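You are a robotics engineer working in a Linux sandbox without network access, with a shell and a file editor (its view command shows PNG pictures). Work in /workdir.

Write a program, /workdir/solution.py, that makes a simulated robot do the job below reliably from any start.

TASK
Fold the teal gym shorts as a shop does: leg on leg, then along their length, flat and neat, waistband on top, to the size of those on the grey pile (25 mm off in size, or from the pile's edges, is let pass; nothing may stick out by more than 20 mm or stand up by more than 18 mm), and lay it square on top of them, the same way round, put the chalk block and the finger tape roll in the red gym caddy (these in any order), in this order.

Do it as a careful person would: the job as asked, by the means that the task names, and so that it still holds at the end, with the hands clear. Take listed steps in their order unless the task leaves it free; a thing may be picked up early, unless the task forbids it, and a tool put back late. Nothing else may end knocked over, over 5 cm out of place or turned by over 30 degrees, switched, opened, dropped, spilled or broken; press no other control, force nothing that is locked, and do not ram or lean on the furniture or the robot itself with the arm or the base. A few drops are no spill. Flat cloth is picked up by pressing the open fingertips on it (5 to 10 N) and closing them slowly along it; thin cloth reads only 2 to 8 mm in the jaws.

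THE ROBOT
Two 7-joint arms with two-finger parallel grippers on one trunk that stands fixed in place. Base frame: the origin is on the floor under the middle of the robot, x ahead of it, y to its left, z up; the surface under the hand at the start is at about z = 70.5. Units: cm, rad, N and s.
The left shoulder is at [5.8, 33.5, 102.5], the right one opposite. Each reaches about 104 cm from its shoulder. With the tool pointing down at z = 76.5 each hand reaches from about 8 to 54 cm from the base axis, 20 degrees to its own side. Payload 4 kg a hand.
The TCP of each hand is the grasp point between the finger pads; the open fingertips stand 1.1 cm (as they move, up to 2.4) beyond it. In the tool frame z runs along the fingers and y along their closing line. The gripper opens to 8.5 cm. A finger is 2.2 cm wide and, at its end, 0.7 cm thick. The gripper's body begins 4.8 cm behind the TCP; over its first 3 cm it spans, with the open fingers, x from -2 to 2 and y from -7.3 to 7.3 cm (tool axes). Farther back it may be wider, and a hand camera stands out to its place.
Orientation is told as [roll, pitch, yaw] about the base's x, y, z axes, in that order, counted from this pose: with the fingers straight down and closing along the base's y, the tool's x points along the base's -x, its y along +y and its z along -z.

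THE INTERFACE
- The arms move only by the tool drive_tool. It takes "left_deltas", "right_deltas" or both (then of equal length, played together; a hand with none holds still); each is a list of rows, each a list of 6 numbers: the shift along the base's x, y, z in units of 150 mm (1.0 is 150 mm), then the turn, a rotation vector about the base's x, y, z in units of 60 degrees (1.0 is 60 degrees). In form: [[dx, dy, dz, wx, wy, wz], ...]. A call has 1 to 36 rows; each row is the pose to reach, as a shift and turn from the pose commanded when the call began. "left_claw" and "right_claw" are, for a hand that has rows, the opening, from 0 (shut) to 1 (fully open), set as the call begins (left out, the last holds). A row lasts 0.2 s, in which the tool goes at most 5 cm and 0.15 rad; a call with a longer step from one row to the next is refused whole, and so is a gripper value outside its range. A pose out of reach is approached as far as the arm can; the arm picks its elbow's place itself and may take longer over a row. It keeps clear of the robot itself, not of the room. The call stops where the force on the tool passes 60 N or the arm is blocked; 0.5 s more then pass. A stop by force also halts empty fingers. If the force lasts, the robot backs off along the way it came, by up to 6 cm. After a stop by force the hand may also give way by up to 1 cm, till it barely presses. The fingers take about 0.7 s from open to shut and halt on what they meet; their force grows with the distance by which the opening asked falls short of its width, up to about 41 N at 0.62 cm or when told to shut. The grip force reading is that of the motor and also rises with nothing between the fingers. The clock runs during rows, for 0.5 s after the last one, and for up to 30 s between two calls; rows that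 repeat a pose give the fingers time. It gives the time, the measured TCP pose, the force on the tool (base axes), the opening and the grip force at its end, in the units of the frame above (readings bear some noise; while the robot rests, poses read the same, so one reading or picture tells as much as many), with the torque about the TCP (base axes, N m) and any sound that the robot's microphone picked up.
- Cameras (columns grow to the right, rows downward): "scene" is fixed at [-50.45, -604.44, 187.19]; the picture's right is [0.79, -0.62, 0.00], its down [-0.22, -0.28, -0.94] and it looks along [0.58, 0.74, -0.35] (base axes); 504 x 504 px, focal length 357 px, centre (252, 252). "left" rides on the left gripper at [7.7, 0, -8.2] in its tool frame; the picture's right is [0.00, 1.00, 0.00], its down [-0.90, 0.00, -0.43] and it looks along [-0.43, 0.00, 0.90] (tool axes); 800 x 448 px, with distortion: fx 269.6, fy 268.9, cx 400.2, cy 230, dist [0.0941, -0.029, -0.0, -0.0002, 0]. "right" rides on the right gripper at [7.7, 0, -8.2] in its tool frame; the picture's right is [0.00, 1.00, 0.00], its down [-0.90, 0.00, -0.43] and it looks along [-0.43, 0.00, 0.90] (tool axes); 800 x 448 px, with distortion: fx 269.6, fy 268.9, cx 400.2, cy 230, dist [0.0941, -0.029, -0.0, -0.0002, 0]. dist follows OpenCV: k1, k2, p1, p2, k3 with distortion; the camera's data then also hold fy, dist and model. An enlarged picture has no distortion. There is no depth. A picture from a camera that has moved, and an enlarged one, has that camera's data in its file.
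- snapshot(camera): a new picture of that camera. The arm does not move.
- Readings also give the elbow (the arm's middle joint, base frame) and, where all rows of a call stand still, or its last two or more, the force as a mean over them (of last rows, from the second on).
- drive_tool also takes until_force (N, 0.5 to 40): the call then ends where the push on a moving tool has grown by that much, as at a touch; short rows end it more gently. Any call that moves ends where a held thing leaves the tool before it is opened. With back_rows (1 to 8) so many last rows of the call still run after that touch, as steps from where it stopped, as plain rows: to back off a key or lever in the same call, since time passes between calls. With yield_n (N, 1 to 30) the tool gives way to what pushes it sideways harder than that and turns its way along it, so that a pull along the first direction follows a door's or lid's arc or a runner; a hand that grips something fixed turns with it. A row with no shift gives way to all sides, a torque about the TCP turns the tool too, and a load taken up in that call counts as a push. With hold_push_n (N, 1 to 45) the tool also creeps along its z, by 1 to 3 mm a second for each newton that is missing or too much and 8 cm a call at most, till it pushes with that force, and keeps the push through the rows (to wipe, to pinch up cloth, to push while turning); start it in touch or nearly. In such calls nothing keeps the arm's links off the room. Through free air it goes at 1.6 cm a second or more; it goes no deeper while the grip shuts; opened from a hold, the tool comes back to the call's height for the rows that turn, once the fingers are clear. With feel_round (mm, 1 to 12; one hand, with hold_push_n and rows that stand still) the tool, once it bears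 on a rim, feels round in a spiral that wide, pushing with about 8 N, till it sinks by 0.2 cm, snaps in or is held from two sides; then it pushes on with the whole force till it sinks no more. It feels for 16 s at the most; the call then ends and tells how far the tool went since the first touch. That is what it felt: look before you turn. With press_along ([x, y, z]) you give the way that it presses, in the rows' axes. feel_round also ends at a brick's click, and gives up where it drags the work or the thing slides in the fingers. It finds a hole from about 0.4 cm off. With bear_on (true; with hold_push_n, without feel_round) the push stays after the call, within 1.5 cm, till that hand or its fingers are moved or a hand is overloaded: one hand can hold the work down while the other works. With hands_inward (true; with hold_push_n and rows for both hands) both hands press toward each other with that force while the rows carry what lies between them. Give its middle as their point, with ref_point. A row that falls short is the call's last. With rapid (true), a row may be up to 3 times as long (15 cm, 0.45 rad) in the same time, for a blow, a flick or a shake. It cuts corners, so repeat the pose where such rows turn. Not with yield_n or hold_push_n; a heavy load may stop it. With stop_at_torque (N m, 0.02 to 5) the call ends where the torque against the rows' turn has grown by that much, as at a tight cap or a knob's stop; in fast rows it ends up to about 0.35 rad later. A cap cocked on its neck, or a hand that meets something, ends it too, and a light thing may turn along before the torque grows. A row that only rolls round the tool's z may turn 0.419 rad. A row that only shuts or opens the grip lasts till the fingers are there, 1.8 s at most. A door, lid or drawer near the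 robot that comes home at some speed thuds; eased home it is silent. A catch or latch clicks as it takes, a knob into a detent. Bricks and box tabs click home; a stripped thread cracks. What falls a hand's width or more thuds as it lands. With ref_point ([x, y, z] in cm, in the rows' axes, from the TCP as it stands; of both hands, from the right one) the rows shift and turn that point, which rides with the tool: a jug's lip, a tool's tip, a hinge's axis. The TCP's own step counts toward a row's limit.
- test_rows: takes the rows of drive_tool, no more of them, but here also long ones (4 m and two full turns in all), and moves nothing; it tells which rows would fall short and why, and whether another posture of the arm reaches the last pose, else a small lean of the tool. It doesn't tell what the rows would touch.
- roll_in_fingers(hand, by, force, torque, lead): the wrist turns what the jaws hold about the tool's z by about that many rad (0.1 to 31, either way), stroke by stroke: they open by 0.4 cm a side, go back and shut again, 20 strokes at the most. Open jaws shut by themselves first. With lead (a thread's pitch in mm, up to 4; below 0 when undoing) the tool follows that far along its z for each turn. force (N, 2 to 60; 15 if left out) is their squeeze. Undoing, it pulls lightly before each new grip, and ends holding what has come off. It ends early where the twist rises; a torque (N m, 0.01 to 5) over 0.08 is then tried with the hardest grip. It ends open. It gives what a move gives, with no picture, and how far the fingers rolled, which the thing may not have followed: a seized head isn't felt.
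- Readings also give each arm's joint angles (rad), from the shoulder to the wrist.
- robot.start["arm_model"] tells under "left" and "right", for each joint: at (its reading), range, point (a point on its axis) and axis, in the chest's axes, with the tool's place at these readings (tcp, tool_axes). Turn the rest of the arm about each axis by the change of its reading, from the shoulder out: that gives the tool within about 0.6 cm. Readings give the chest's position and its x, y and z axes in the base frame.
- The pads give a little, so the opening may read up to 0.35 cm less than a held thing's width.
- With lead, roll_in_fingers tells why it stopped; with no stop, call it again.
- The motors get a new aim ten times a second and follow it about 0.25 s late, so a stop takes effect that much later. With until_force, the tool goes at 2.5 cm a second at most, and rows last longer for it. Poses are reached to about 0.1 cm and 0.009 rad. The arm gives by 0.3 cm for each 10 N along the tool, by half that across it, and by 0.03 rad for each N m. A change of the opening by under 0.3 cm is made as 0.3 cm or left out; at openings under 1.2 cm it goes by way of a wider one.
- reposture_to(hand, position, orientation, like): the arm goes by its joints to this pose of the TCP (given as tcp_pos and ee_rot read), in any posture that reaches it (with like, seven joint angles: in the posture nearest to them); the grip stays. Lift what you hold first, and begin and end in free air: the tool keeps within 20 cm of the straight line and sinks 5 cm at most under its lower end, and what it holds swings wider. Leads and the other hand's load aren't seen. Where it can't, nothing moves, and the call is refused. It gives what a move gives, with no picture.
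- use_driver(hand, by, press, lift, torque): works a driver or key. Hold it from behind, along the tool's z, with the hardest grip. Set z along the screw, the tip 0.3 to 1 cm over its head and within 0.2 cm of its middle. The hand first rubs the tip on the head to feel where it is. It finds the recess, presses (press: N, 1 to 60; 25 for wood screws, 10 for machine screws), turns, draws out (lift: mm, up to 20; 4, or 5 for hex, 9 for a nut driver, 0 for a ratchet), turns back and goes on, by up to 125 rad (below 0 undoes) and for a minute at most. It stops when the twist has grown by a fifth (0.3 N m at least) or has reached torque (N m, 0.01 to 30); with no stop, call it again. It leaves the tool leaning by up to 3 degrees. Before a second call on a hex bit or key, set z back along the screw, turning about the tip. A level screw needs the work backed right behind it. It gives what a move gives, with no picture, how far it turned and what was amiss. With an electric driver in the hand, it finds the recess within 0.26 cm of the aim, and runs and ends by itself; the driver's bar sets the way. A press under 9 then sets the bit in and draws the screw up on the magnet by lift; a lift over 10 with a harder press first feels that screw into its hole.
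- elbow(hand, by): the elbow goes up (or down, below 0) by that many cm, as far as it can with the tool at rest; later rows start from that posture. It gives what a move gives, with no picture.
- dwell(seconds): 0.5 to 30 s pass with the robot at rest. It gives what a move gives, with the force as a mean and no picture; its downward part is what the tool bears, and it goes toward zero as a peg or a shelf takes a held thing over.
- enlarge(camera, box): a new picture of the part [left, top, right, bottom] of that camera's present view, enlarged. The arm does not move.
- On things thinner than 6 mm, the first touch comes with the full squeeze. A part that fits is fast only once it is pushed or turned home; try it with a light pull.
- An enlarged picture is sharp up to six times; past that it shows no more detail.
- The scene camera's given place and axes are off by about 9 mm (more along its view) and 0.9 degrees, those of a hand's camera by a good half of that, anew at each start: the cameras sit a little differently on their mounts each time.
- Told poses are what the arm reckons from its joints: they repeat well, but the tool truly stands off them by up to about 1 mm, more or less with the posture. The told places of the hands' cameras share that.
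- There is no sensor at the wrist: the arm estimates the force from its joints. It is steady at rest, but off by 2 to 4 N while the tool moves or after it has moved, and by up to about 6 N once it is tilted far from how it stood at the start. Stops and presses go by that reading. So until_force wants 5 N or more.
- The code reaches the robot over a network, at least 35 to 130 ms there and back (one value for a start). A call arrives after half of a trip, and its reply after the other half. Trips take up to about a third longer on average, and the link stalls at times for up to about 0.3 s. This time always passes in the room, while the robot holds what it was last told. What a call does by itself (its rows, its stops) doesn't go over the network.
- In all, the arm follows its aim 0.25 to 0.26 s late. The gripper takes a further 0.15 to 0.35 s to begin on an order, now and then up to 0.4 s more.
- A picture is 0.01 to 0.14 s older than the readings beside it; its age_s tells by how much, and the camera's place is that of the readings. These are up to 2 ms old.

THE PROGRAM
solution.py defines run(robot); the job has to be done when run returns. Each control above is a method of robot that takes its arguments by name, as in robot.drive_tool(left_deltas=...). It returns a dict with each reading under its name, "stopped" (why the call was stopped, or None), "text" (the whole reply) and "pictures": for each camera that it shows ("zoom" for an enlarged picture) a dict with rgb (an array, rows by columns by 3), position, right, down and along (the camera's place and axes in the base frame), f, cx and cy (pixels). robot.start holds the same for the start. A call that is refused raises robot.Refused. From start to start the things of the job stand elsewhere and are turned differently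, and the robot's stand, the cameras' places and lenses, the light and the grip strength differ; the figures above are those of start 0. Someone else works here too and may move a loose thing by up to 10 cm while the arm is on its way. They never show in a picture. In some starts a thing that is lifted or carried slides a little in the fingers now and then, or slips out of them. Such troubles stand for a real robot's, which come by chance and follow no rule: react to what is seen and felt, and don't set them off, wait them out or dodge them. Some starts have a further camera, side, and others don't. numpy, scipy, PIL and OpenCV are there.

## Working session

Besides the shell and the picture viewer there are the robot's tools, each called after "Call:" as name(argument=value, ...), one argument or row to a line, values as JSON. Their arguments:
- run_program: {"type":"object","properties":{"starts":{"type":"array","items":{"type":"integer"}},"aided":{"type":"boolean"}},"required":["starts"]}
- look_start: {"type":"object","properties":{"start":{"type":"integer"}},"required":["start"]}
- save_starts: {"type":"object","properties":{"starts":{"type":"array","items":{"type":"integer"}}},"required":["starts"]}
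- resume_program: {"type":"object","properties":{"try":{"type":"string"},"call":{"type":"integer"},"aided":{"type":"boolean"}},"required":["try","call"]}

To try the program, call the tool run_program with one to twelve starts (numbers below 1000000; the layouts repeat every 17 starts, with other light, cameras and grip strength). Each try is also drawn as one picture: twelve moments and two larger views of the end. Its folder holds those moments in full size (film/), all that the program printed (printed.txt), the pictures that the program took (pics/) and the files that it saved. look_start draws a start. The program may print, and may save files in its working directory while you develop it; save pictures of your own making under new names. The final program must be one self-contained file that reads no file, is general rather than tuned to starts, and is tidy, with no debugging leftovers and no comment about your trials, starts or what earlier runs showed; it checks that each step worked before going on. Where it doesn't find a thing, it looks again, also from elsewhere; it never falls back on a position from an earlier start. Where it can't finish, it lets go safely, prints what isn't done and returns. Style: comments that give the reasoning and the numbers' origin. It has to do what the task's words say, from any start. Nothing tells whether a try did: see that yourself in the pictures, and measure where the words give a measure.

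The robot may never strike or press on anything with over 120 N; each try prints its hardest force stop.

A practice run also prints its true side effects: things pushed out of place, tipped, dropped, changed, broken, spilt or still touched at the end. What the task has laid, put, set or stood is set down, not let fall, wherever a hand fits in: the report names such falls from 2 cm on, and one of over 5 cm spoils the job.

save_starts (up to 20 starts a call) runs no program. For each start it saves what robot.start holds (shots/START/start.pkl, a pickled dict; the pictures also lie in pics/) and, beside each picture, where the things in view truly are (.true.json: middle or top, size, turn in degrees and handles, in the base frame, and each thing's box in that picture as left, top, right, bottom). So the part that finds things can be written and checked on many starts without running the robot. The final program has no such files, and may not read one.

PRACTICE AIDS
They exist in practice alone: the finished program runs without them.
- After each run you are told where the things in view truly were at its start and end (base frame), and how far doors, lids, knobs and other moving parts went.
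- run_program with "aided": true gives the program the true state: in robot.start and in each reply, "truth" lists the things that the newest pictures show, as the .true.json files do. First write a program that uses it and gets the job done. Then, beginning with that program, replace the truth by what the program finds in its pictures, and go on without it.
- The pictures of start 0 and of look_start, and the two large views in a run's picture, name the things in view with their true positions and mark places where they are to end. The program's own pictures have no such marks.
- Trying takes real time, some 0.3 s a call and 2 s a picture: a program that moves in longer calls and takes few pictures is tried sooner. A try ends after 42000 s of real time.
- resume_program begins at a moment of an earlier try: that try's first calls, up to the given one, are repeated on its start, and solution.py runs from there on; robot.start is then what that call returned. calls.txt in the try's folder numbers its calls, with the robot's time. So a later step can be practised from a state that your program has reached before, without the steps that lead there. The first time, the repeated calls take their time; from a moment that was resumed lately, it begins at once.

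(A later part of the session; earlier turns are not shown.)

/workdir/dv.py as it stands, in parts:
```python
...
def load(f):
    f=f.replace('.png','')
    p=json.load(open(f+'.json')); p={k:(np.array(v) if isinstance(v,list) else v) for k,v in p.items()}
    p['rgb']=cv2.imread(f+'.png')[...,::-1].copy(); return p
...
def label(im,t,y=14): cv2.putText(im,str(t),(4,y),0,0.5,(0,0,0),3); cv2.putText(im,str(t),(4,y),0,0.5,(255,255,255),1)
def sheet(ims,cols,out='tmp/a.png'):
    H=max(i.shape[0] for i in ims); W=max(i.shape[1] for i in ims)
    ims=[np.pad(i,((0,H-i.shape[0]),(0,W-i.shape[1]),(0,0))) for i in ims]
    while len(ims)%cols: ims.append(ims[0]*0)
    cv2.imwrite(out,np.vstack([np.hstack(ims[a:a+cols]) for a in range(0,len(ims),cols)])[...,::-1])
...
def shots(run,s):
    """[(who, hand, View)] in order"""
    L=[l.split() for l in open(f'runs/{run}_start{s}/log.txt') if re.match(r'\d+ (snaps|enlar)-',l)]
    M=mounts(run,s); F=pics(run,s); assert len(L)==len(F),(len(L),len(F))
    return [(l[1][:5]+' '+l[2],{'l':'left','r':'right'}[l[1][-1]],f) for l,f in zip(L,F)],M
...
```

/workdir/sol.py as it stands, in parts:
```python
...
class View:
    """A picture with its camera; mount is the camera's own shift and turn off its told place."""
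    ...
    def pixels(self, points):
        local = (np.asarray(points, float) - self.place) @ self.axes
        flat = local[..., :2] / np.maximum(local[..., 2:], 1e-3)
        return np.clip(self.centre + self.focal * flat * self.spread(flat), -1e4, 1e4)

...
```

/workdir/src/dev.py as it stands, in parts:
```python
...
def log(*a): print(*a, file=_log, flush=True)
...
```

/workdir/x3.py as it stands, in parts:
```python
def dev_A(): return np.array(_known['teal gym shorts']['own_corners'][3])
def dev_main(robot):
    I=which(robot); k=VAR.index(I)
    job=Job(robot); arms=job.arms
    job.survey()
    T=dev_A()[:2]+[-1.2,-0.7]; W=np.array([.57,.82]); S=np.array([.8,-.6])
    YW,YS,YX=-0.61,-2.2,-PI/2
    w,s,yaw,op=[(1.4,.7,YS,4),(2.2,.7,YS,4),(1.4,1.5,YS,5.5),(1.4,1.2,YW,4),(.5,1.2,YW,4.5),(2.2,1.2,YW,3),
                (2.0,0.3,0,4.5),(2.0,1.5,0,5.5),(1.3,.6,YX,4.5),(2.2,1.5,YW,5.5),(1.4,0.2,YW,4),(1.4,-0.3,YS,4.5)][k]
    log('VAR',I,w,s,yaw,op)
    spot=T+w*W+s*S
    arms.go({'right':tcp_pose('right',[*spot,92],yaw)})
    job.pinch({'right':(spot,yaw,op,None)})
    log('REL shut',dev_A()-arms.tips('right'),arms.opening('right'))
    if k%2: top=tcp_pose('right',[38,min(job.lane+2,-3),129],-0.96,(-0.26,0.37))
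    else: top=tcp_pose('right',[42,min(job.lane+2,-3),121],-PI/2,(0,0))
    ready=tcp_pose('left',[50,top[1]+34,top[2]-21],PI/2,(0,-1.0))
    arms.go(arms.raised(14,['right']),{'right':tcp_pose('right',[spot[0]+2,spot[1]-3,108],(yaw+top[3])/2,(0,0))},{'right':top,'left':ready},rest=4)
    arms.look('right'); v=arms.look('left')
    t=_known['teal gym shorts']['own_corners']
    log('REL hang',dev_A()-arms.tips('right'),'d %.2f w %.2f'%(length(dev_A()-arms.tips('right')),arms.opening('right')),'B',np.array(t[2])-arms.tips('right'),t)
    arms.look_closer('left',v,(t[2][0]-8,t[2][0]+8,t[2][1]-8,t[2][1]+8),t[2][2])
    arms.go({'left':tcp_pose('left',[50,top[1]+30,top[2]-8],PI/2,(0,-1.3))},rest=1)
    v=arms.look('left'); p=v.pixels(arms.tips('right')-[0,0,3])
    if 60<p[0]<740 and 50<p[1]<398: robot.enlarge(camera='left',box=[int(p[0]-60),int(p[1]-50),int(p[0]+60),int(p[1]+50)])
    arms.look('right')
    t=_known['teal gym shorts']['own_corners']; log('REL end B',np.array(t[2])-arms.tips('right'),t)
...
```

Call:
run_program(
  starts=[0,1,2,3,4,5,6,7,8,9,10,11],
  aided=true,
)

```text
start 0: the program ran to its end; ended at 31 s after 24 calls; force stops 0; side effects: gym shorts is still touched; picture: runs/012_start0/film.png
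truly, at the start (base frame, cm): teal gym shorts middle [55.5, -17.3, 74.0], its own corners (two of the hem, then the upper outer ends) [[60.4, -18.4, 70.6], [59.9, -6.6, 70.6], [48.8, -5.4, 71.0], [46.5, -20.2, 70.7]], the middle of its top edge [53.4, -9.6, 70.6], 18% lying open; chalk block middle [73.6, 32.1, 72.0], turned -81.0 degrees; red gym caddy top [73.2, 16.5, 70.9], turned -90.0 degrees; finger tape roll middle [73.0, 43.3, 71.7], turned -83.0 degrees; folded gym shorts middle [49.6, 31.5, 73.3], turned -88.0 degrees; folded gym shorts middle [48.8, 31.3, 71.7], turned -91.0 degrees; linen tray middle [49.9, 32.1, 71.1], turned -90.0 degrees
truly, at the end (base frame, cm): teal gym shorts middle [43.5, -18.2, 88.1], its own corners (two of the hem, then the upper outer ends) [[38.5, -28.4, 73.5], [58.1, -6.7, 70.7], [29.3, -20.4, 87.0], [40.2, -22.7, 117.8]], the middle of its top edge [33.6, -26.0, 99.3], 17% lying open
truly, parts that move: coffee mill drawer slides from 0 (shut) to 75 (open) mm: 0 at the start, 0 to 0 on the way, 0 at the end

start 1: the program ran to its end; ended at 33 s after 24 calls; force stops 0; side effects: gym shorts is still touched; picture: runs/012_start1/film.png
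truly, at the start (base frame, cm): teal gym shorts middle [45.5, -12.3, 74.0], its own corners (two of the hem, then the upper outer ends) [[50.4, -13.4, 70.6], [49.9, -1.6, 70.6], [38.8, -0.4, 71.0], [36.5, -15.2, 70.7]], the middle of its top edge [43.4, -4.6, 70.6], 18% lying open; chalk block middle [61.1, 36.4, 72.0], turned -104.0 degrees; red gym caddy top [62.3, 21.2, 70.9], turned -92.0 degrees; finger tape roll middle [60.8, 46.0, 71.7], turned -97.0 degrees; gym caddy middle [62.3, 21.2, 72.7], turned -92.0 degrees; folded gym shorts middle [37.2, 34.0, 73.3], turned -89.0 degrees; folded gym shorts middle [36.4, 33.8, 71.7], turned -91.0 degrees; linen tray middle [37.6, 34.5, 71.1], turned -90.0 degrees; coffee mill crank middle [54.0, -63.7, 90.3], turned to 0.0 degrees (shut 0.0, open 360.0); coffee pad middle [65.0, -47.5, 72.3], turned 0.0 degrees; coffee mill middle [54.0, -57.0, 78.8], turned -90.0 degrees; coffee pad middle [65.0, -47.5, 71.1], turned 0.0 degrees; coffee mill drawer middle [51.8, -57.0, 73.7], slid to 0.0 (shut 0.0, open 7.5); coffee dripper middle [75.7, -52.8, 86.4], turned 170.0 degrees
truly, at the end (base frame, cm): teal gym shorts middle [37.8, -13.6, 94.0], its own corners (two of the hem, then the upper outer ends) [[39.6, -19.5, 79.3], [47.0, -1.3, 70.7], [33.7, -26.3, 94.6], [36.9, -17.5, 124.7]], the middle of its top edge [38.9, -24.0, 106.0], 15% lying open; chalk block middle [61.1, 36.4, 72.0], turned -104.0 degrees; red gym caddy top [62.3, 21.2, 70.9], turned -92.0 degrees; finger tape roll middle [60.8, 46.0, 71.7], turned -97.0 degrees
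truly, parts that move: coffee mill crank turns from 0 (shut) to 360 (open) degrees: 0 at the start, 0 to 0 on the way, 0 at the end; coffee mill drawer slides from 0 (shut) to 75 (open) mm: 0 at the start, 0 to 0 on the way, 0 at the end

start 2: the program ran to its end; ended at 35 s after 24 calls; force stops 0; side effects: gym shorts is still touched; picture: runs/012_start2/film.png
truly, at the start (base frame, cm): teal gym shorts middle [50.5, -12.3, 74.0], its own corners (two of the hem, then the upper outer ends) [[55.4, -13.4, 70.6], [54.9, -1.6, 70.6], [43.8, -0.4, 71.0], [41.5, -15.2, 70.7]], the middle of its top edge [48.4, -4.6, 70.6], 18% lying open; chalk block middle [68.6, 36.6, 72.0], turned -72.0 degrees; red gym caddy top [66.7, 22.4, 70.9], turned -89.0 degrees; finger tape roll middle [67.3, 45.8, 71.7], turned -69.0 degrees; folded gym shorts middle [41.0, 36.4, 73.3], turned -90.0 degrees; gym caddy middle [66.7, 22.4, 72.7], turned -89.0 degrees; coffee mill crank middle [59.0, -63.7, 90.3], turned to 0.0 degrees (shut 0.0, open 360.0); coffee mill middle [59.0, -57.0, 78.8], turned -90.0 degrees; linen tray middle [41.4, 37.0, 71.1], turned -91.0 degrees; folded gym shorts middle [40.2, 36.3, 71.7], turned -92.0 degrees; coffee pad middle [70.0, -47.5, 72.3], turned 0.0 degrees; coffee mill drawer middle [56.8, -57.0, 73.7], slid to 0.0 (shut 0.0, open 7.5); coffee pad middle [70.0, -47.5, 71.1], turned 0.0 degrees
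truly, at the end (base frame, cm): teal gym shorts middle [43.0, -11.7, 89.5], its own corners (two of the hem, then the upper outer ends) [[36.6, -20.9, 74.9], [54.6, -1.1, 70.7], [29.2, -9.6, 88.3], [41.6, -14.4, 118.0]], the middle of its top edge [33.7, -12.7, 102.7], 15% lying open; gym caddy middle [66.7, 22.4, 72.7], turned -89.0 degrees
truly, parts that move: coffee mill crank turns from 0 (shut) to 360 (open) degrees: 0 at the start, 0 to 0 on the way, 0 at the end; coffee mill drawer slides from 0 (shut) to 75 (open) mm: 0 at the start, 0 to 0 on the way, 0 at the end

start 3: the program ran to its end; ended at 29 s after 24 calls; force stops 0; side effects: gym shorts is still touched; picture: runs/012_start3/film.png
truly, at the start (base frame, cm): teal gym shorts middle [45.5, 2.7, 74.0], its own corners (two of the hem, then the upper outer ends) [[50.4, 1.6, 70.6], [49.9, 13.4, 70.6], [38.8, 14.6, 71.0], [36.5, -0.2, 70.7]], the middle of its top edge [43.4, 10.4, 70.6], 18% lying open; chalk block middle [64.7, 52.0, 72.0], turned -122.0 degrees; red gym caddy top [63.2, 36.5, 70.9], turned -90.0 degrees; finger tape roll middle [61.6, 62.8, 71.7], turned -107.0 degrees; gym caddy middle [63.2, 36.5, 72.7], turned -90.0 degrees; folded gym shorts middle [37.8, 47.5, 73.3], turned -90.0 degrees; folded gym shorts middle [37.0, 47.4, 71.7], turned -93.0 degrees; linen tray middle [38.2, 48.0, 71.1], turned -92.0 degrees
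truly, at the end (base frame, cm): teal gym shorts middle [38.3, -2.0, 94.8], its own corners (two of the hem, then the upper outer ends) [[29.8, -6.1, 82.3], [46.0, 12.6, 70.7], [33.5, 9.1, 93.1], [36.6, -1.7, 125.3]], the middle of its top edge [32.2, 3.2, 106.8], 17% lying open; chalk block middle [64.7, 52.0, 72.0], turned -122.0 degrees; red gym caddy top [63.2, 36.5, 70.9], turned -90.0 degrees; finger tape roll middle [61.6, 62.8, 71.7], turned -107.0 degrees
truly, parts that move: coffee mill crank turns from 0 (shut) to 360 (open) degrees: 0 at the start, 0 to 0 on the way, 0 at the end; coffee mill drawer slides from 0 (shut) to 75 (open) mm: 0 at the start, 0 to 0 on the way, 0 at the end

start 4: the program ran to its end; ended at 27 s after 24 calls; force stops 0; side effects: gym shorts is still touched; picture: runs/012_start4/film.png
truly, at the start (base frame, cm): teal gym shorts middle [55.5, -2.3, 74.0], its own corners (two of the hem, then the upper outer ends) [[60.4, -3.4, 70.6], [59.9, 8.4, 70.6], [48.8, 9.6, 71.0], [46.5, -5.2, 70.7]], the middle of its top edge [53.4, 5.4, 70.6], 18% lying open; chalk block middle [70.7, 43.8, 72.0], turned -81.0 degrees; red gym caddy top [72.3, 28.6, 70.9], turned -93.0 degrees; finger tape roll middle [72.4, 53.3, 71.7], turned -79.0 degrees; folded gym shorts middle [47.8, 43.5, 73.3], turned -89.0 degrees; folded gym shorts middle [47.0, 43.2, 71.7], turned -91.0 degrees; linen tray middle [48.2, 44.0, 71.1], turned -90.0 degrees
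truly, at the end (base frame, cm): teal gym shorts middle [43.6, -7.3, 88.1], its own corners (two of the hem, then the upper outer ends) [[34.6, -10.4, 74.6], [57.0, 9.1, 70.7], [36.3, 2.8, 84.9], [41.4, -7.1, 117.1]], the middle of its top edge [37.8, -2.8, 98.8], 21% lying open
truly, parts that move: coffee mill crank turns from 0 (shut) to 360 (open) degrees: 0 at the start, 0 to 0 on the way, 0 at the end; coffee mill drawer slides from 0 (shut) to 75 (open) mm: 0 at the start, 0 to 0 on the way, 0 at the end

start 5: the program ran to its end; ended at 26 s after 16 calls; force stops 0; side effects: gym shorts is still touched; picture: runs/012_start5/film.png
truly, at the start (base frame, cm): teal gym shorts middle [50.5, -2.3, 74.0], its own corners (two of the hem, then the upper outer ends) [[55.4, -3.4, 70.6], [54.9, 8.4, 70.6], [43.8, 9.6, 71.0], [41.5, -5.2, 70.7]], the middle of its top edge [48.4, 5.4, 70.6], 18% lying open; chalk block middle [69.8, 45.3, 72.0], turned -108.0 degrees; red gym caddy top [67.9, 31.3, 70.9], turned -92.0 degrees; finger tape roll middle [68.5, 53.5, 71.7], turned -92.0 degrees; folded gym shorts middle [42.7, 41.4, 73.3], turned -93.0 degrees; gym caddy middle [67.9, 31.3, 72.7], turned -92.0 degrees; folded gym shorts middle [41.8, 41.8, 71.7], turned -96.0 degrees; linen tray middle [43.1, 41.9, 71.1], turned -95.0 degrees
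truly, at the end (base frame, cm): teal gym shorts middle [49.7, -2.6, 73.5], its own corners (two of the hem, then the upper outer ends) [[55.4, -3.4, 70.6], [54.0, 8.8, 70.6], [42.8, 9.5, 71.0], [41.3, -5.7, 70.7]], the middle of its top edge [48.0, 5.4, 70.6], 18% lying open; chalk block middle [69.8, 45.3, 72.0], turned -108.0 degrees; red gym caddy top [67.9, 31.3, 70.9], turned -92.0 degrees; finger tape roll middle [68.5, 53.5, 71.7], turned -92.0 degrees; gym caddy middle [67.9, 31.3, 72.7], turned -92.0 degrees
truly, parts that move: coffee mill crank turns from 0 (shut) to 360 (open) degrees: 0 at the start, 0 to 0 on the way, 0 at the end; coffee mill drawer slides from 0 (shut) to 75 (open) mm: 0 at the start, 0 to 0 on the way, 0 at the end
~~~~~^^^^^^^^^^^^^^^^^^^^^^^^^^^^^^
  File "solution.py", line 615, in pinch
    self.check_hold(spots)
    ~~~~~~~~~~~~~~~^^^^^^^
  File "solution.py", line 620, in check_hold
    raise Failed("the %s hand does not hold the shorts" % hand)
<run_path>.Failed: the right hand does not hold the shorts

start 6: the program ran to its end; ended at 35 s after 24 calls; force stops 0; side effects: gym shorts is still touched; picture: runs/012_start6/film.png
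truly, at the start (base frame, cm): teal gym shorts middle [45.5, -7.3, 74.0], its own corners (two of the hem, then the upper outer ends) [[50.4, -8.4, 70.6], [49.9, 3.4, 70.6], [38.8, 4.6, 71.0], [36.5, -10.2, 70.7]], the middle of its top edge [43.4, 0.4, 70.6], 18% lying open; chalk block middle [60.4, 41.7, 72.0], turned -59.0 degrees; red gym caddy top [62.3, 26.5, 70.9], turned -90.0 degrees; finger tape roll middle [62.9, 51.8, 71.7], turned -82.0 degrees; gym caddy middle [62.3, 26.5, 72.7], turned -90.0 degrees; folded gym shorts middle [37.4, 38.7, 73.3], turned -88.0 degrees; folded gym shorts middle [36.6, 38.5, 71.7], turned -90.0 degrees; linen tray middle [37.8, 39.2, 71.1], turned -89.0 degrees
truly, at the end (base frame, cm): teal gym shorts middle [40.8, -11.2, 87.2], its own corners (two of the hem, then the upper outer ends) [[31.7, -11.4, 72.9], [45.3, -10.7, 70.7], [39.0, 1.7, 86.1], [41.9, -7.8, 115.6]], the middle of its top edge [39.9, -1.6, 96.9], 14% lying open; gym caddy middle [62.3, 26.5, 72.7], turned -90.0 degrees
truly, parts that move: coffee mill crank turns from 0 (shut) to 360 (open) degrees: 0 at the start, 0 to 0 on the way, 0 at the end

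start 7: the program ran to its end; ended at 30 s after 24 calls; force stops 0; side effects: gym shorts is still touched; picture: runs/012_start7/film.png
truly, at the start (base frame, cm): teal gym shorts middle [55.2, 4.5, 74.0], its own corners (two of the hem, then the upper outer ends) [[60.0, 3.5, 70.6], [59.3, 15.2, 70.6], [48.2, 16.2, 71.0], [46.2, 1.4, 70.7]], the middle of its top edge [52.9, 12.1, 70.6], 18% lying open; chalk block middle [71.1, 45.6, 72.0], turned -78.0 degrees; red gym caddy top [72.8, 31.7, 70.9], turned -92.0 degrees; finger tape roll middle [72.6, 53.3, 71.7], turned -94.0 degrees; folded gym shorts middle [48.9, 46.7, 73.3], turned -88.0 degrees; coffee mill crank middle [64.0, -53.7, 90.3], turned to 0.0 degrees (shut 0.0, open 360.0); coffee mill middle [64.0, -47.0, 78.8], turned -90.0 degrees; folded gym shorts middle [48.1, 46.5, 71.7], turned -91.0 degrees; coffee mill drawer middle [61.8, -47.0, 73.7], slid to 0.0 (shut 0.0, open 7.5); coffee pad middle [75.0, -37.5, 72.3], turned 0.0 degrees; linen tray middle [49.2, 47.2, 71.1], turned -89.0 degrees; coffee pad middle [75.0, -37.5, 71.1], turned 0.0 degrees
truly, at the end (base frame, cm): teal gym shorts middle [38.2, -6.0, 107.6], its own corners (two of the hem, then the upper outer ends) [[29.5, -7.4, 83.1], [40.9, -7.2, 84.5], [36.2, 2.7, 116.4], [35.9, -2.5, 126.2]], the middle of its top edge [33.4, -1.4, 116.5], 10% lying open; chalk block middle [71.1, 45.6, 72.0], turned -78.0 degrees; red gym caddy top [72.8, 31.7, 70.9], turned -92.0 degrees; finger tape roll middle [72.6, 53.3, 71.7], turned -94.0 degrees
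truly, parts that move: coffee mill crank turns from 0 (shut) to 360 (open) degrees: 0 at the start, 0 to 0 on the way, 0 at the end; coffee mill drawer slides from 0 (shut) to 75 (open) mm: 0 at the start, 0 to 0 on the way, 0 at the end

start 8: the program ran to its end; ended at 30 s after 24 calls; force stops 0; side effects: gym shorts is still touched; picture: runs/012_start8/film.png
truly, at the start (base frame, cm): teal gym shorts middle [45.5, -7.3, 74.0], its own corners (two of the hem, then the upper outer ends) [[50.4, -8.4, 70.6], [49.9, 3.4, 70.6], [38.8, 4.6, 71.0], [36.5, -10.2, 70.7]], the middle of its top edge [43.4, 0.4, 70.6], 18% lying open; chalk block middle [64.3, 42.4, 72.0], turned -98.0 degrees; red gym caddy top [60.3, 27.0, 70.9], turned -89.0 degrees; finger tape roll middle [61.5, 53.6, 71.7], turned -105.0 degrees; coffee pad middle [65.0, -42.5, 72.3], turned 0.0 degrees; coffee pad middle [65.0, -42.5, 71.1], turned 0.0 degrees; coffee mill middle [54.0, -52.0, 78.8], turned -90.0 degrees; coffee mill crank middle [54.0, -58.7, 90.3], turned to 0.0 degrees (shut 0.0, open 360.0); coffee mill drawer middle [51.8, -52.0, 73.7], slid to 0.0 (shut 0.0, open 7.5); coffee dripper middle [75.7, -47.8, 86.4], turned 170.0 degrees; folded gym shorts middle [36.2, 38.8, 73.3], turned -91.0 degrees; gym caddy middle [60.3, 27.0, 72.7], turned -89.0 degrees; folded gym shorts middle [35.4, 38.7, 71.7], turned -93.0 degrees; linen tray middle [36.6, 39.3, 71.1], turned -92.0 degrees; coffee carafe middle [75.4, -47.7, 76.3], turned 170.0 degrees
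truly, at the end (base frame, cm): teal gym shorts middle [41.4, -9.3, 88.0], its own corners (two of the hem, then the upper outer ends) [[33.0, -13.5, 74.5], [48.8, 4.0, 70.6], [42.0, 2.1, 85.1], [41.1, -10.0, 117.5]], the middle of its top edge [40.0, -3.4, 99.3], 16% lying open; gym caddy middle [60.3, 27.0, 72.7], turned -89.0 degrees
truly, parts that move: coffee mill crank turns from 0 (shut) to 360 (open) degrees: 0 at the start, 0 to 0 on the way, 0 at the end; coffee mill drawer slides from 0 (shut) to 75 (open) mm: 0 at the start, 0 to 0 on the way, 0 at the end

start 9: the program ran to its end; ended at 31 s after 24 calls; force stops 0; side effects: gym shorts is still touched; picture: runs/012_start9/film.png
truly, at the start (base frame, cm): teal gym shorts middle [50.5, -7.3, 74.0], its own corners (two of the hem, then the upper outer ends) [[55.4, -8.4, 70.6], [54.9, 3.4, 70.6], [43.8, 4.6, 71.0], [41.5, -10.2, 70.7]], the middle of its top edge [48.4, 0.4, 70.6], 18% lying open; chalk block middle [69.2, 42.3, 72.0], turned -85.0 degrees; red gym caddy top [68.2, 26.5, 70.9], turned -90.0 degrees; finger tape roll middle [66.4, 51.6, 71.7], turned -90.0 degrees; folded gym shorts middle [42.7, 33.2, 73.3], turned -96.0 degrees; folded gym shorts middle [42.0, 33.9, 71.7], turned -98.0 degrees; linen tray middle [43.1, 33.7, 71.1], turned -97.0 degrees; gym caddy middle [68.2, 26.5, 72.7], turned -90.0 degrees; coffee pad middle [70.0, -42.5, 72.3], turned 0.0 degrees; coffee pad middle [70.0, -42.5, 71.1], turned 0.0 degrees; coffee mill middle [59.0, -52.0, 78.8], turned -90.0 degrees; coffee mill drawer middle [56.8, -52.0, 73.7], slid to 0.0 (shut 0.0, open 7.5)
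truly, at the end (base frame, cm): teal gym shorts middle [37.9, -12.2, 107.6], its own corners (two of the hem, then the upper outer ends) [[32.0, -15.0, 81.7], [37.5, -8.9, 85.7], [34.7, -0.3, 117.8], [35.5, -10.4, 124.9]], the middle of its top edge [32.7, -5.7, 116.3], 10% lying open; chalk block middle [69.2, 42.3, 72.0], turned -85.0 degrees; red gym caddy top [68.2, 26.5, 70.9], turned -90.0 degrees; finger tape roll middle [66.4, 51.6, 71.7], turned -90.0 degrees
truly, parts that move: coffee mill drawer slides from 0 (shut) to 75 (open) mm: 0 at the start, 0 to 0 on the way, 0 at the end; coffee mill crank turns from 0 (shut) to 360 (open) degrees: 0 at the start, 0 to 0 on the way, 0 at the end

start 10: the program ran to its end; ended at 31 s after 24 calls; force stops 0; side effects: gym shorts is still touched; picture: runs/012_start10/film.png
truly, at the start (base frame, cm): teal gym shorts middle [50.5, -12.3, 74.0], its own corners (two of the hem, then the upper outer ends) [[55.4, -13.4, 70.6], [54.9, -1.6, 70.6], [43.8, -0.4, 71.0], [41.5, -15.2, 70.7]], the middle of its top edge [48.4, -4.6, 70.6], 18% lying open; chalk block middle [68.9, 34.5, 72.0], turned -77.0 degrees; red gym caddy top [67.3, 19.7, 70.9], turned -84.0 degrees; finger tape roll middle [63.6, 46.2, 71.7], turned -99.0 degrees; folded gym shorts middle [41.7, 34.9, 73.3], turned -88.0 degrees; folded gym shorts middle [40.9, 34.7, 71.7], turned -91.0 degrees; linen tray middle [42.0, 35.5, 71.1], turned -90.0 degrees; gym caddy middle [67.3, 19.7, 72.7], turned -84.0 degrees; coffee pad middle [70.0, -47.5, 72.3], turned 0.0 degrees; coffee pad middle [70.0, -47.5, 71.1], turned 0.0 degrees
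truly, at the end (base frame, cm): teal gym shorts middle [42.6, -17.0, 88.0], its own corners (two of the hem, then the upper outer ends) [[33.2, -20.9, 74.3], [52.4, -0.7, 70.7], [42.8, -7.0, 85.3], [41.1, -16.7, 117.5]], the middle of its top edge [39.6, -10.6, 98.7], 20% lying open
truly, parts that move: coffee mill drawer slides from 0 (shut) to 75 (open) mm: 0 at the start, 0 to 0 on the way, 0 at the end

start 11: the program ran to its end; ended at 31 s after 24 calls; force stops 0; side effects: gym shorts is still touched; picture: runs/012_start11/film.png
truly, at the start (base frame, cm): teal gym shorts middle [55.5, -12.3, 74.0], its own corners (two of the hem, then the upper outer ends) [[60.4, -13.4, 70.6], [59.9, -1.6, 70.6], [48.8, -0.4, 71.0], [46.5, -15.2, 70.7]], the middle of its top edge [53.4, -4.6, 70.6], 18% lying open; chalk block middle [71.3, 37.5, 72.0], turned -87.0 degrees; red gym caddy top [72.7, 23.0, 70.9], turned -87.0 degrees; finger tape roll middle [71.8, 45.0, 71.7], turned -99.0 degrees; folded gym shorts middle [47.8, 30.1, 73.3], turned -85.0 degrees; coffee mill crank middle [64.0, -63.7, 90.3], turned to 0.0 degrees (shut 0.0, open 360.0); folded gym shorts middle [47.0, 30.2, 71.7], turned -88.0 degrees; coffee mill middle [64.0, -57.0, 78.8], turned -90.0 degrees; coffee mill drawer middle [61.8, -57.0, 73.7], slid to 0.0 (shut 0.0, open 7.5); linen tray middle [48.1, 30.7, 71.1], turned -87.0 degrees
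truly, at the end (base frame, cm): teal gym shorts middle [37.7, -13.0, 94.4], its own corners (two of the hem, then the upper outer ends) [[40.6, -17.0, 79.3], [50.8, -0.9, 70.7], [32.2, -23.3, 95.9], [37.5, -17.3, 124.6]], the middle of its top edge [39.4, -22.5, 105.4], 16% lying open; chalk block middle [71.3, 37.5, 72.0], turned -87.0 degrees; red gym caddy top [72.7, 23.0, 70.9], turned -87.0 degrees; finger tape roll middle [71.8, 45.0, 71.7], turned -99.0 degrees
truly, parts that move: coffee mill crank turns from 0 (shut) to 360 (open) degrees: 0 at the start, 0 to 0 on the way, 0 at the end; coffee mill drawer slides from 0 (shut) to 75 (open) mm: 0 at the start, 0 to 0 on the way, 0 at the end
```

```bash
cd /workdir; for s in 0 1 2 3 4 5 6 7 8 9 10 11; do grep -h "VAR\|REL" runs/012_start$s/log.txt | sed 's/\[\[.*//' | tr '\n' ' ' | tr -s ' '; echo; done
cat > t2.py <<'E'
from dv import *
ims=[]
for s in (0,1,2,3,4,6,7,8,9,10,11):
    S,M=shots('012',s); Z=[f for w,h,f in S if w.startswith('enlar')]
    for f in Z[:2]:
        im=load(f)['rgb']; k=250/im.shape[0]; im=cv2.resize(im,None,fx=k,fy=k,interpolation=cv2.INTER_AREA)[:,:300].copy(); label(im,s); ims.append(im)
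    if len(Z)<2: ims.append(im*0)
sheet(ims,6)
E
python3 t2.py
```

```text
VAR 0 1.4 0.7 -2.2 4 REL shut [-1.23 0.56 -0.13] 0.92 REL hang [-1.52 -2.83 -0.55] d 3.25 w 0.23 B [-12.32 -1.33 -31.35] REL end B [-12.52 -0.33 -31.35] 
VAR 1 2.2 0.7 -2.2 4 REL shut [-1.34 0.26 -0.49] 0.22 REL hang [-0.41 -3.03 -1.37] d 3.35 w 0.18 B [ -3.21 -11.93 -31.37] REL end B [ -3.71 -11.83 -31.37] 
VAR 2 1.4 1.5 -2.2 5.5 REL shut [-0.37 0.01 -0.24] 0.68 REL hang [-0.2 -0.27 -0.29] d 0.44 w 0.37 B [-13. 3.23 -29.89] REL end B [-12.6 4.43 -29.99] 
VAR 3 1.4 1.2 -0.61 4 REL shut [ 0.11 -0.11 -0.38] 0.29 REL hang [-0.69 0.65 -1.01] d 1.38 w 0.29 B [ -3.09 11.75 -33.11] REL end B [ -3.59 11.35 -33.21] 
VAR 4 0.5 1.2 -0.61 4.5 REL shut [-0.13 -0.03 -0.38] 0.3 REL hang [-0.37 0.77 -1.14] d 1.42 w 0.30 B [ -6.87 10.57 -33.04] REL end B [ -5.47 10.67 -33.34] 
VAR 5 2.2 1.2 -0.61 3 
VAR 6 2.0 0.3 0 4.5 REL shut [ 0.04 -0.16 -0.36] 0.36 REL hang [ 0.18 2.38 -2.59] d 3.52 w 0.25 B [ -2.12 11.98 -32.09] REL end B [ -3.02 11.88 -32.09] 
VAR 7 2.0 1.5 0 5.5 REL shut [-1.33 0.41 -0.56] 0.64 REL hang [-1.33 1.91 -0.02] d 2.32 w 0.53 B [-0.83 7.11 -9.82] REL end B [-1.03 7.01 -9.92] 
VAR 8 1.3 0.6 -1.5707963267948966 4.5 REL shut [-0.35 -0.01 -0.25] 0.28 REL hang [-0.56 -0.27 -0.7 ] d 0.94 w 0.24 B [ -2.76 12.83 -32.6 ] REL end B [ 0.34 11.83 -33.1 ] 
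VAR 9 2.2 1.5 -0.61 5.5 REL shut [-1.41 -0.51 -0.89] 0.48 REL hang [-1.95 0.96 -1.12] d 2.44 w 0.44 B [-2.65 11.16 -8.22] REL end B [-2.75 11.16 -8.22] 
VAR 10 1.4 0.2 -0.61 4 REL shut [-0.42 -1.01 -0.38] 0.29 REL hang [-0.76 0.29 -0.63] d 1.03 w 0.24 B [ -2.86 10.99 -32.43] REL end B [ 1.04 9.99 -32.83] 
VAR 11 1.4 -0.3 -2.2 4.5 REL shut [-0.43 0.2 -0.19] 0.2 REL hang [ 0.41 -3.16 -1.88] d 3.70 w 0.20 B [ -3.59 -9.26 -30.58] REL end B [ -4.99 -9.16 -30.38] 
```

View /workdir/tmp/a.png

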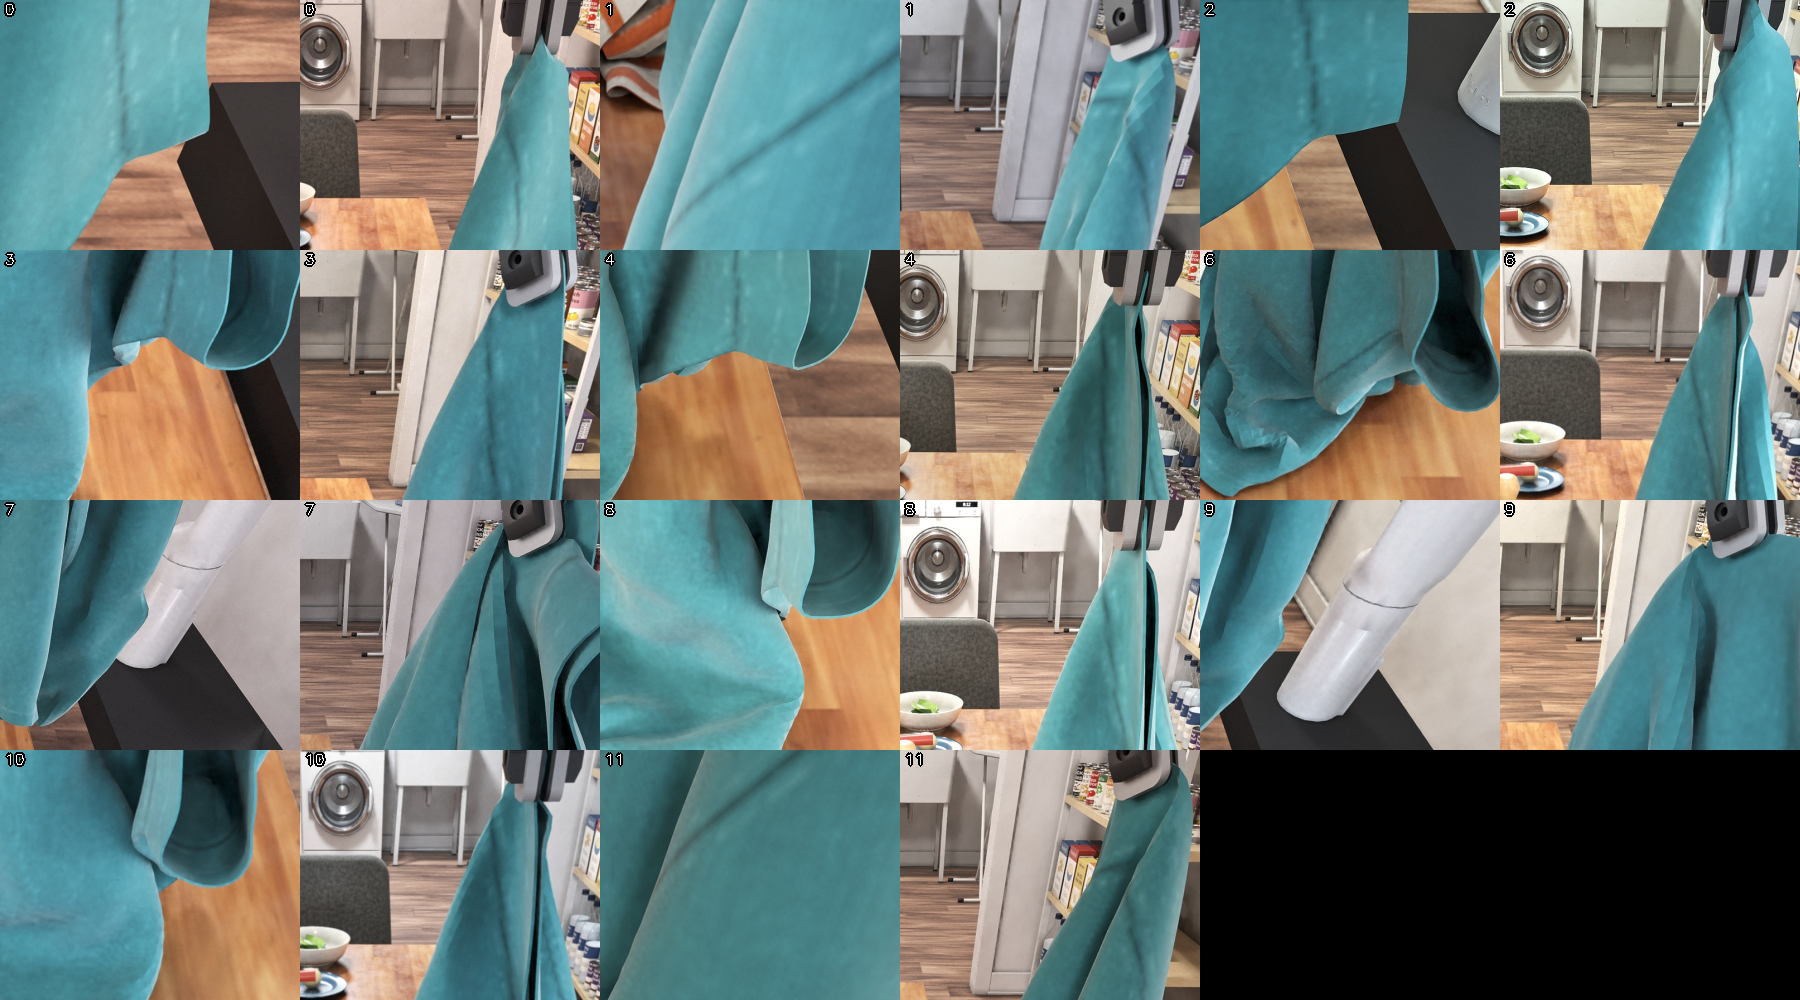

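```bash
cd /workdir; cat > t2.py <<'E'
from dv import *
import ast
ims=[]
for s in (3,4,8,10):
    S,M=shots('012',s); S=[x for x in S if 'dev_main' in x[0].split('<')[0] and x[0].startswith('snaps')]
    L=[l for l in open(f'runs/012_start{s}/log.txt') if l.startswith('REL hang')][0]; own=np.array(ast.literal_eval(L[L.index('[['):]))
    for w,h,f in S[:2]:
        v=View(load(f),M[h]); im=v.rgb.copy()
        cv2.circle(im,tuple(map(int,v.pixels(own[2]))),3,(255,0,0),-1); label(im,'%d %s'%(s,h)); ims.append(im[:,150:650])
sheet(ims,4)
E
python3 t2.py
```

```text
(no output)
```

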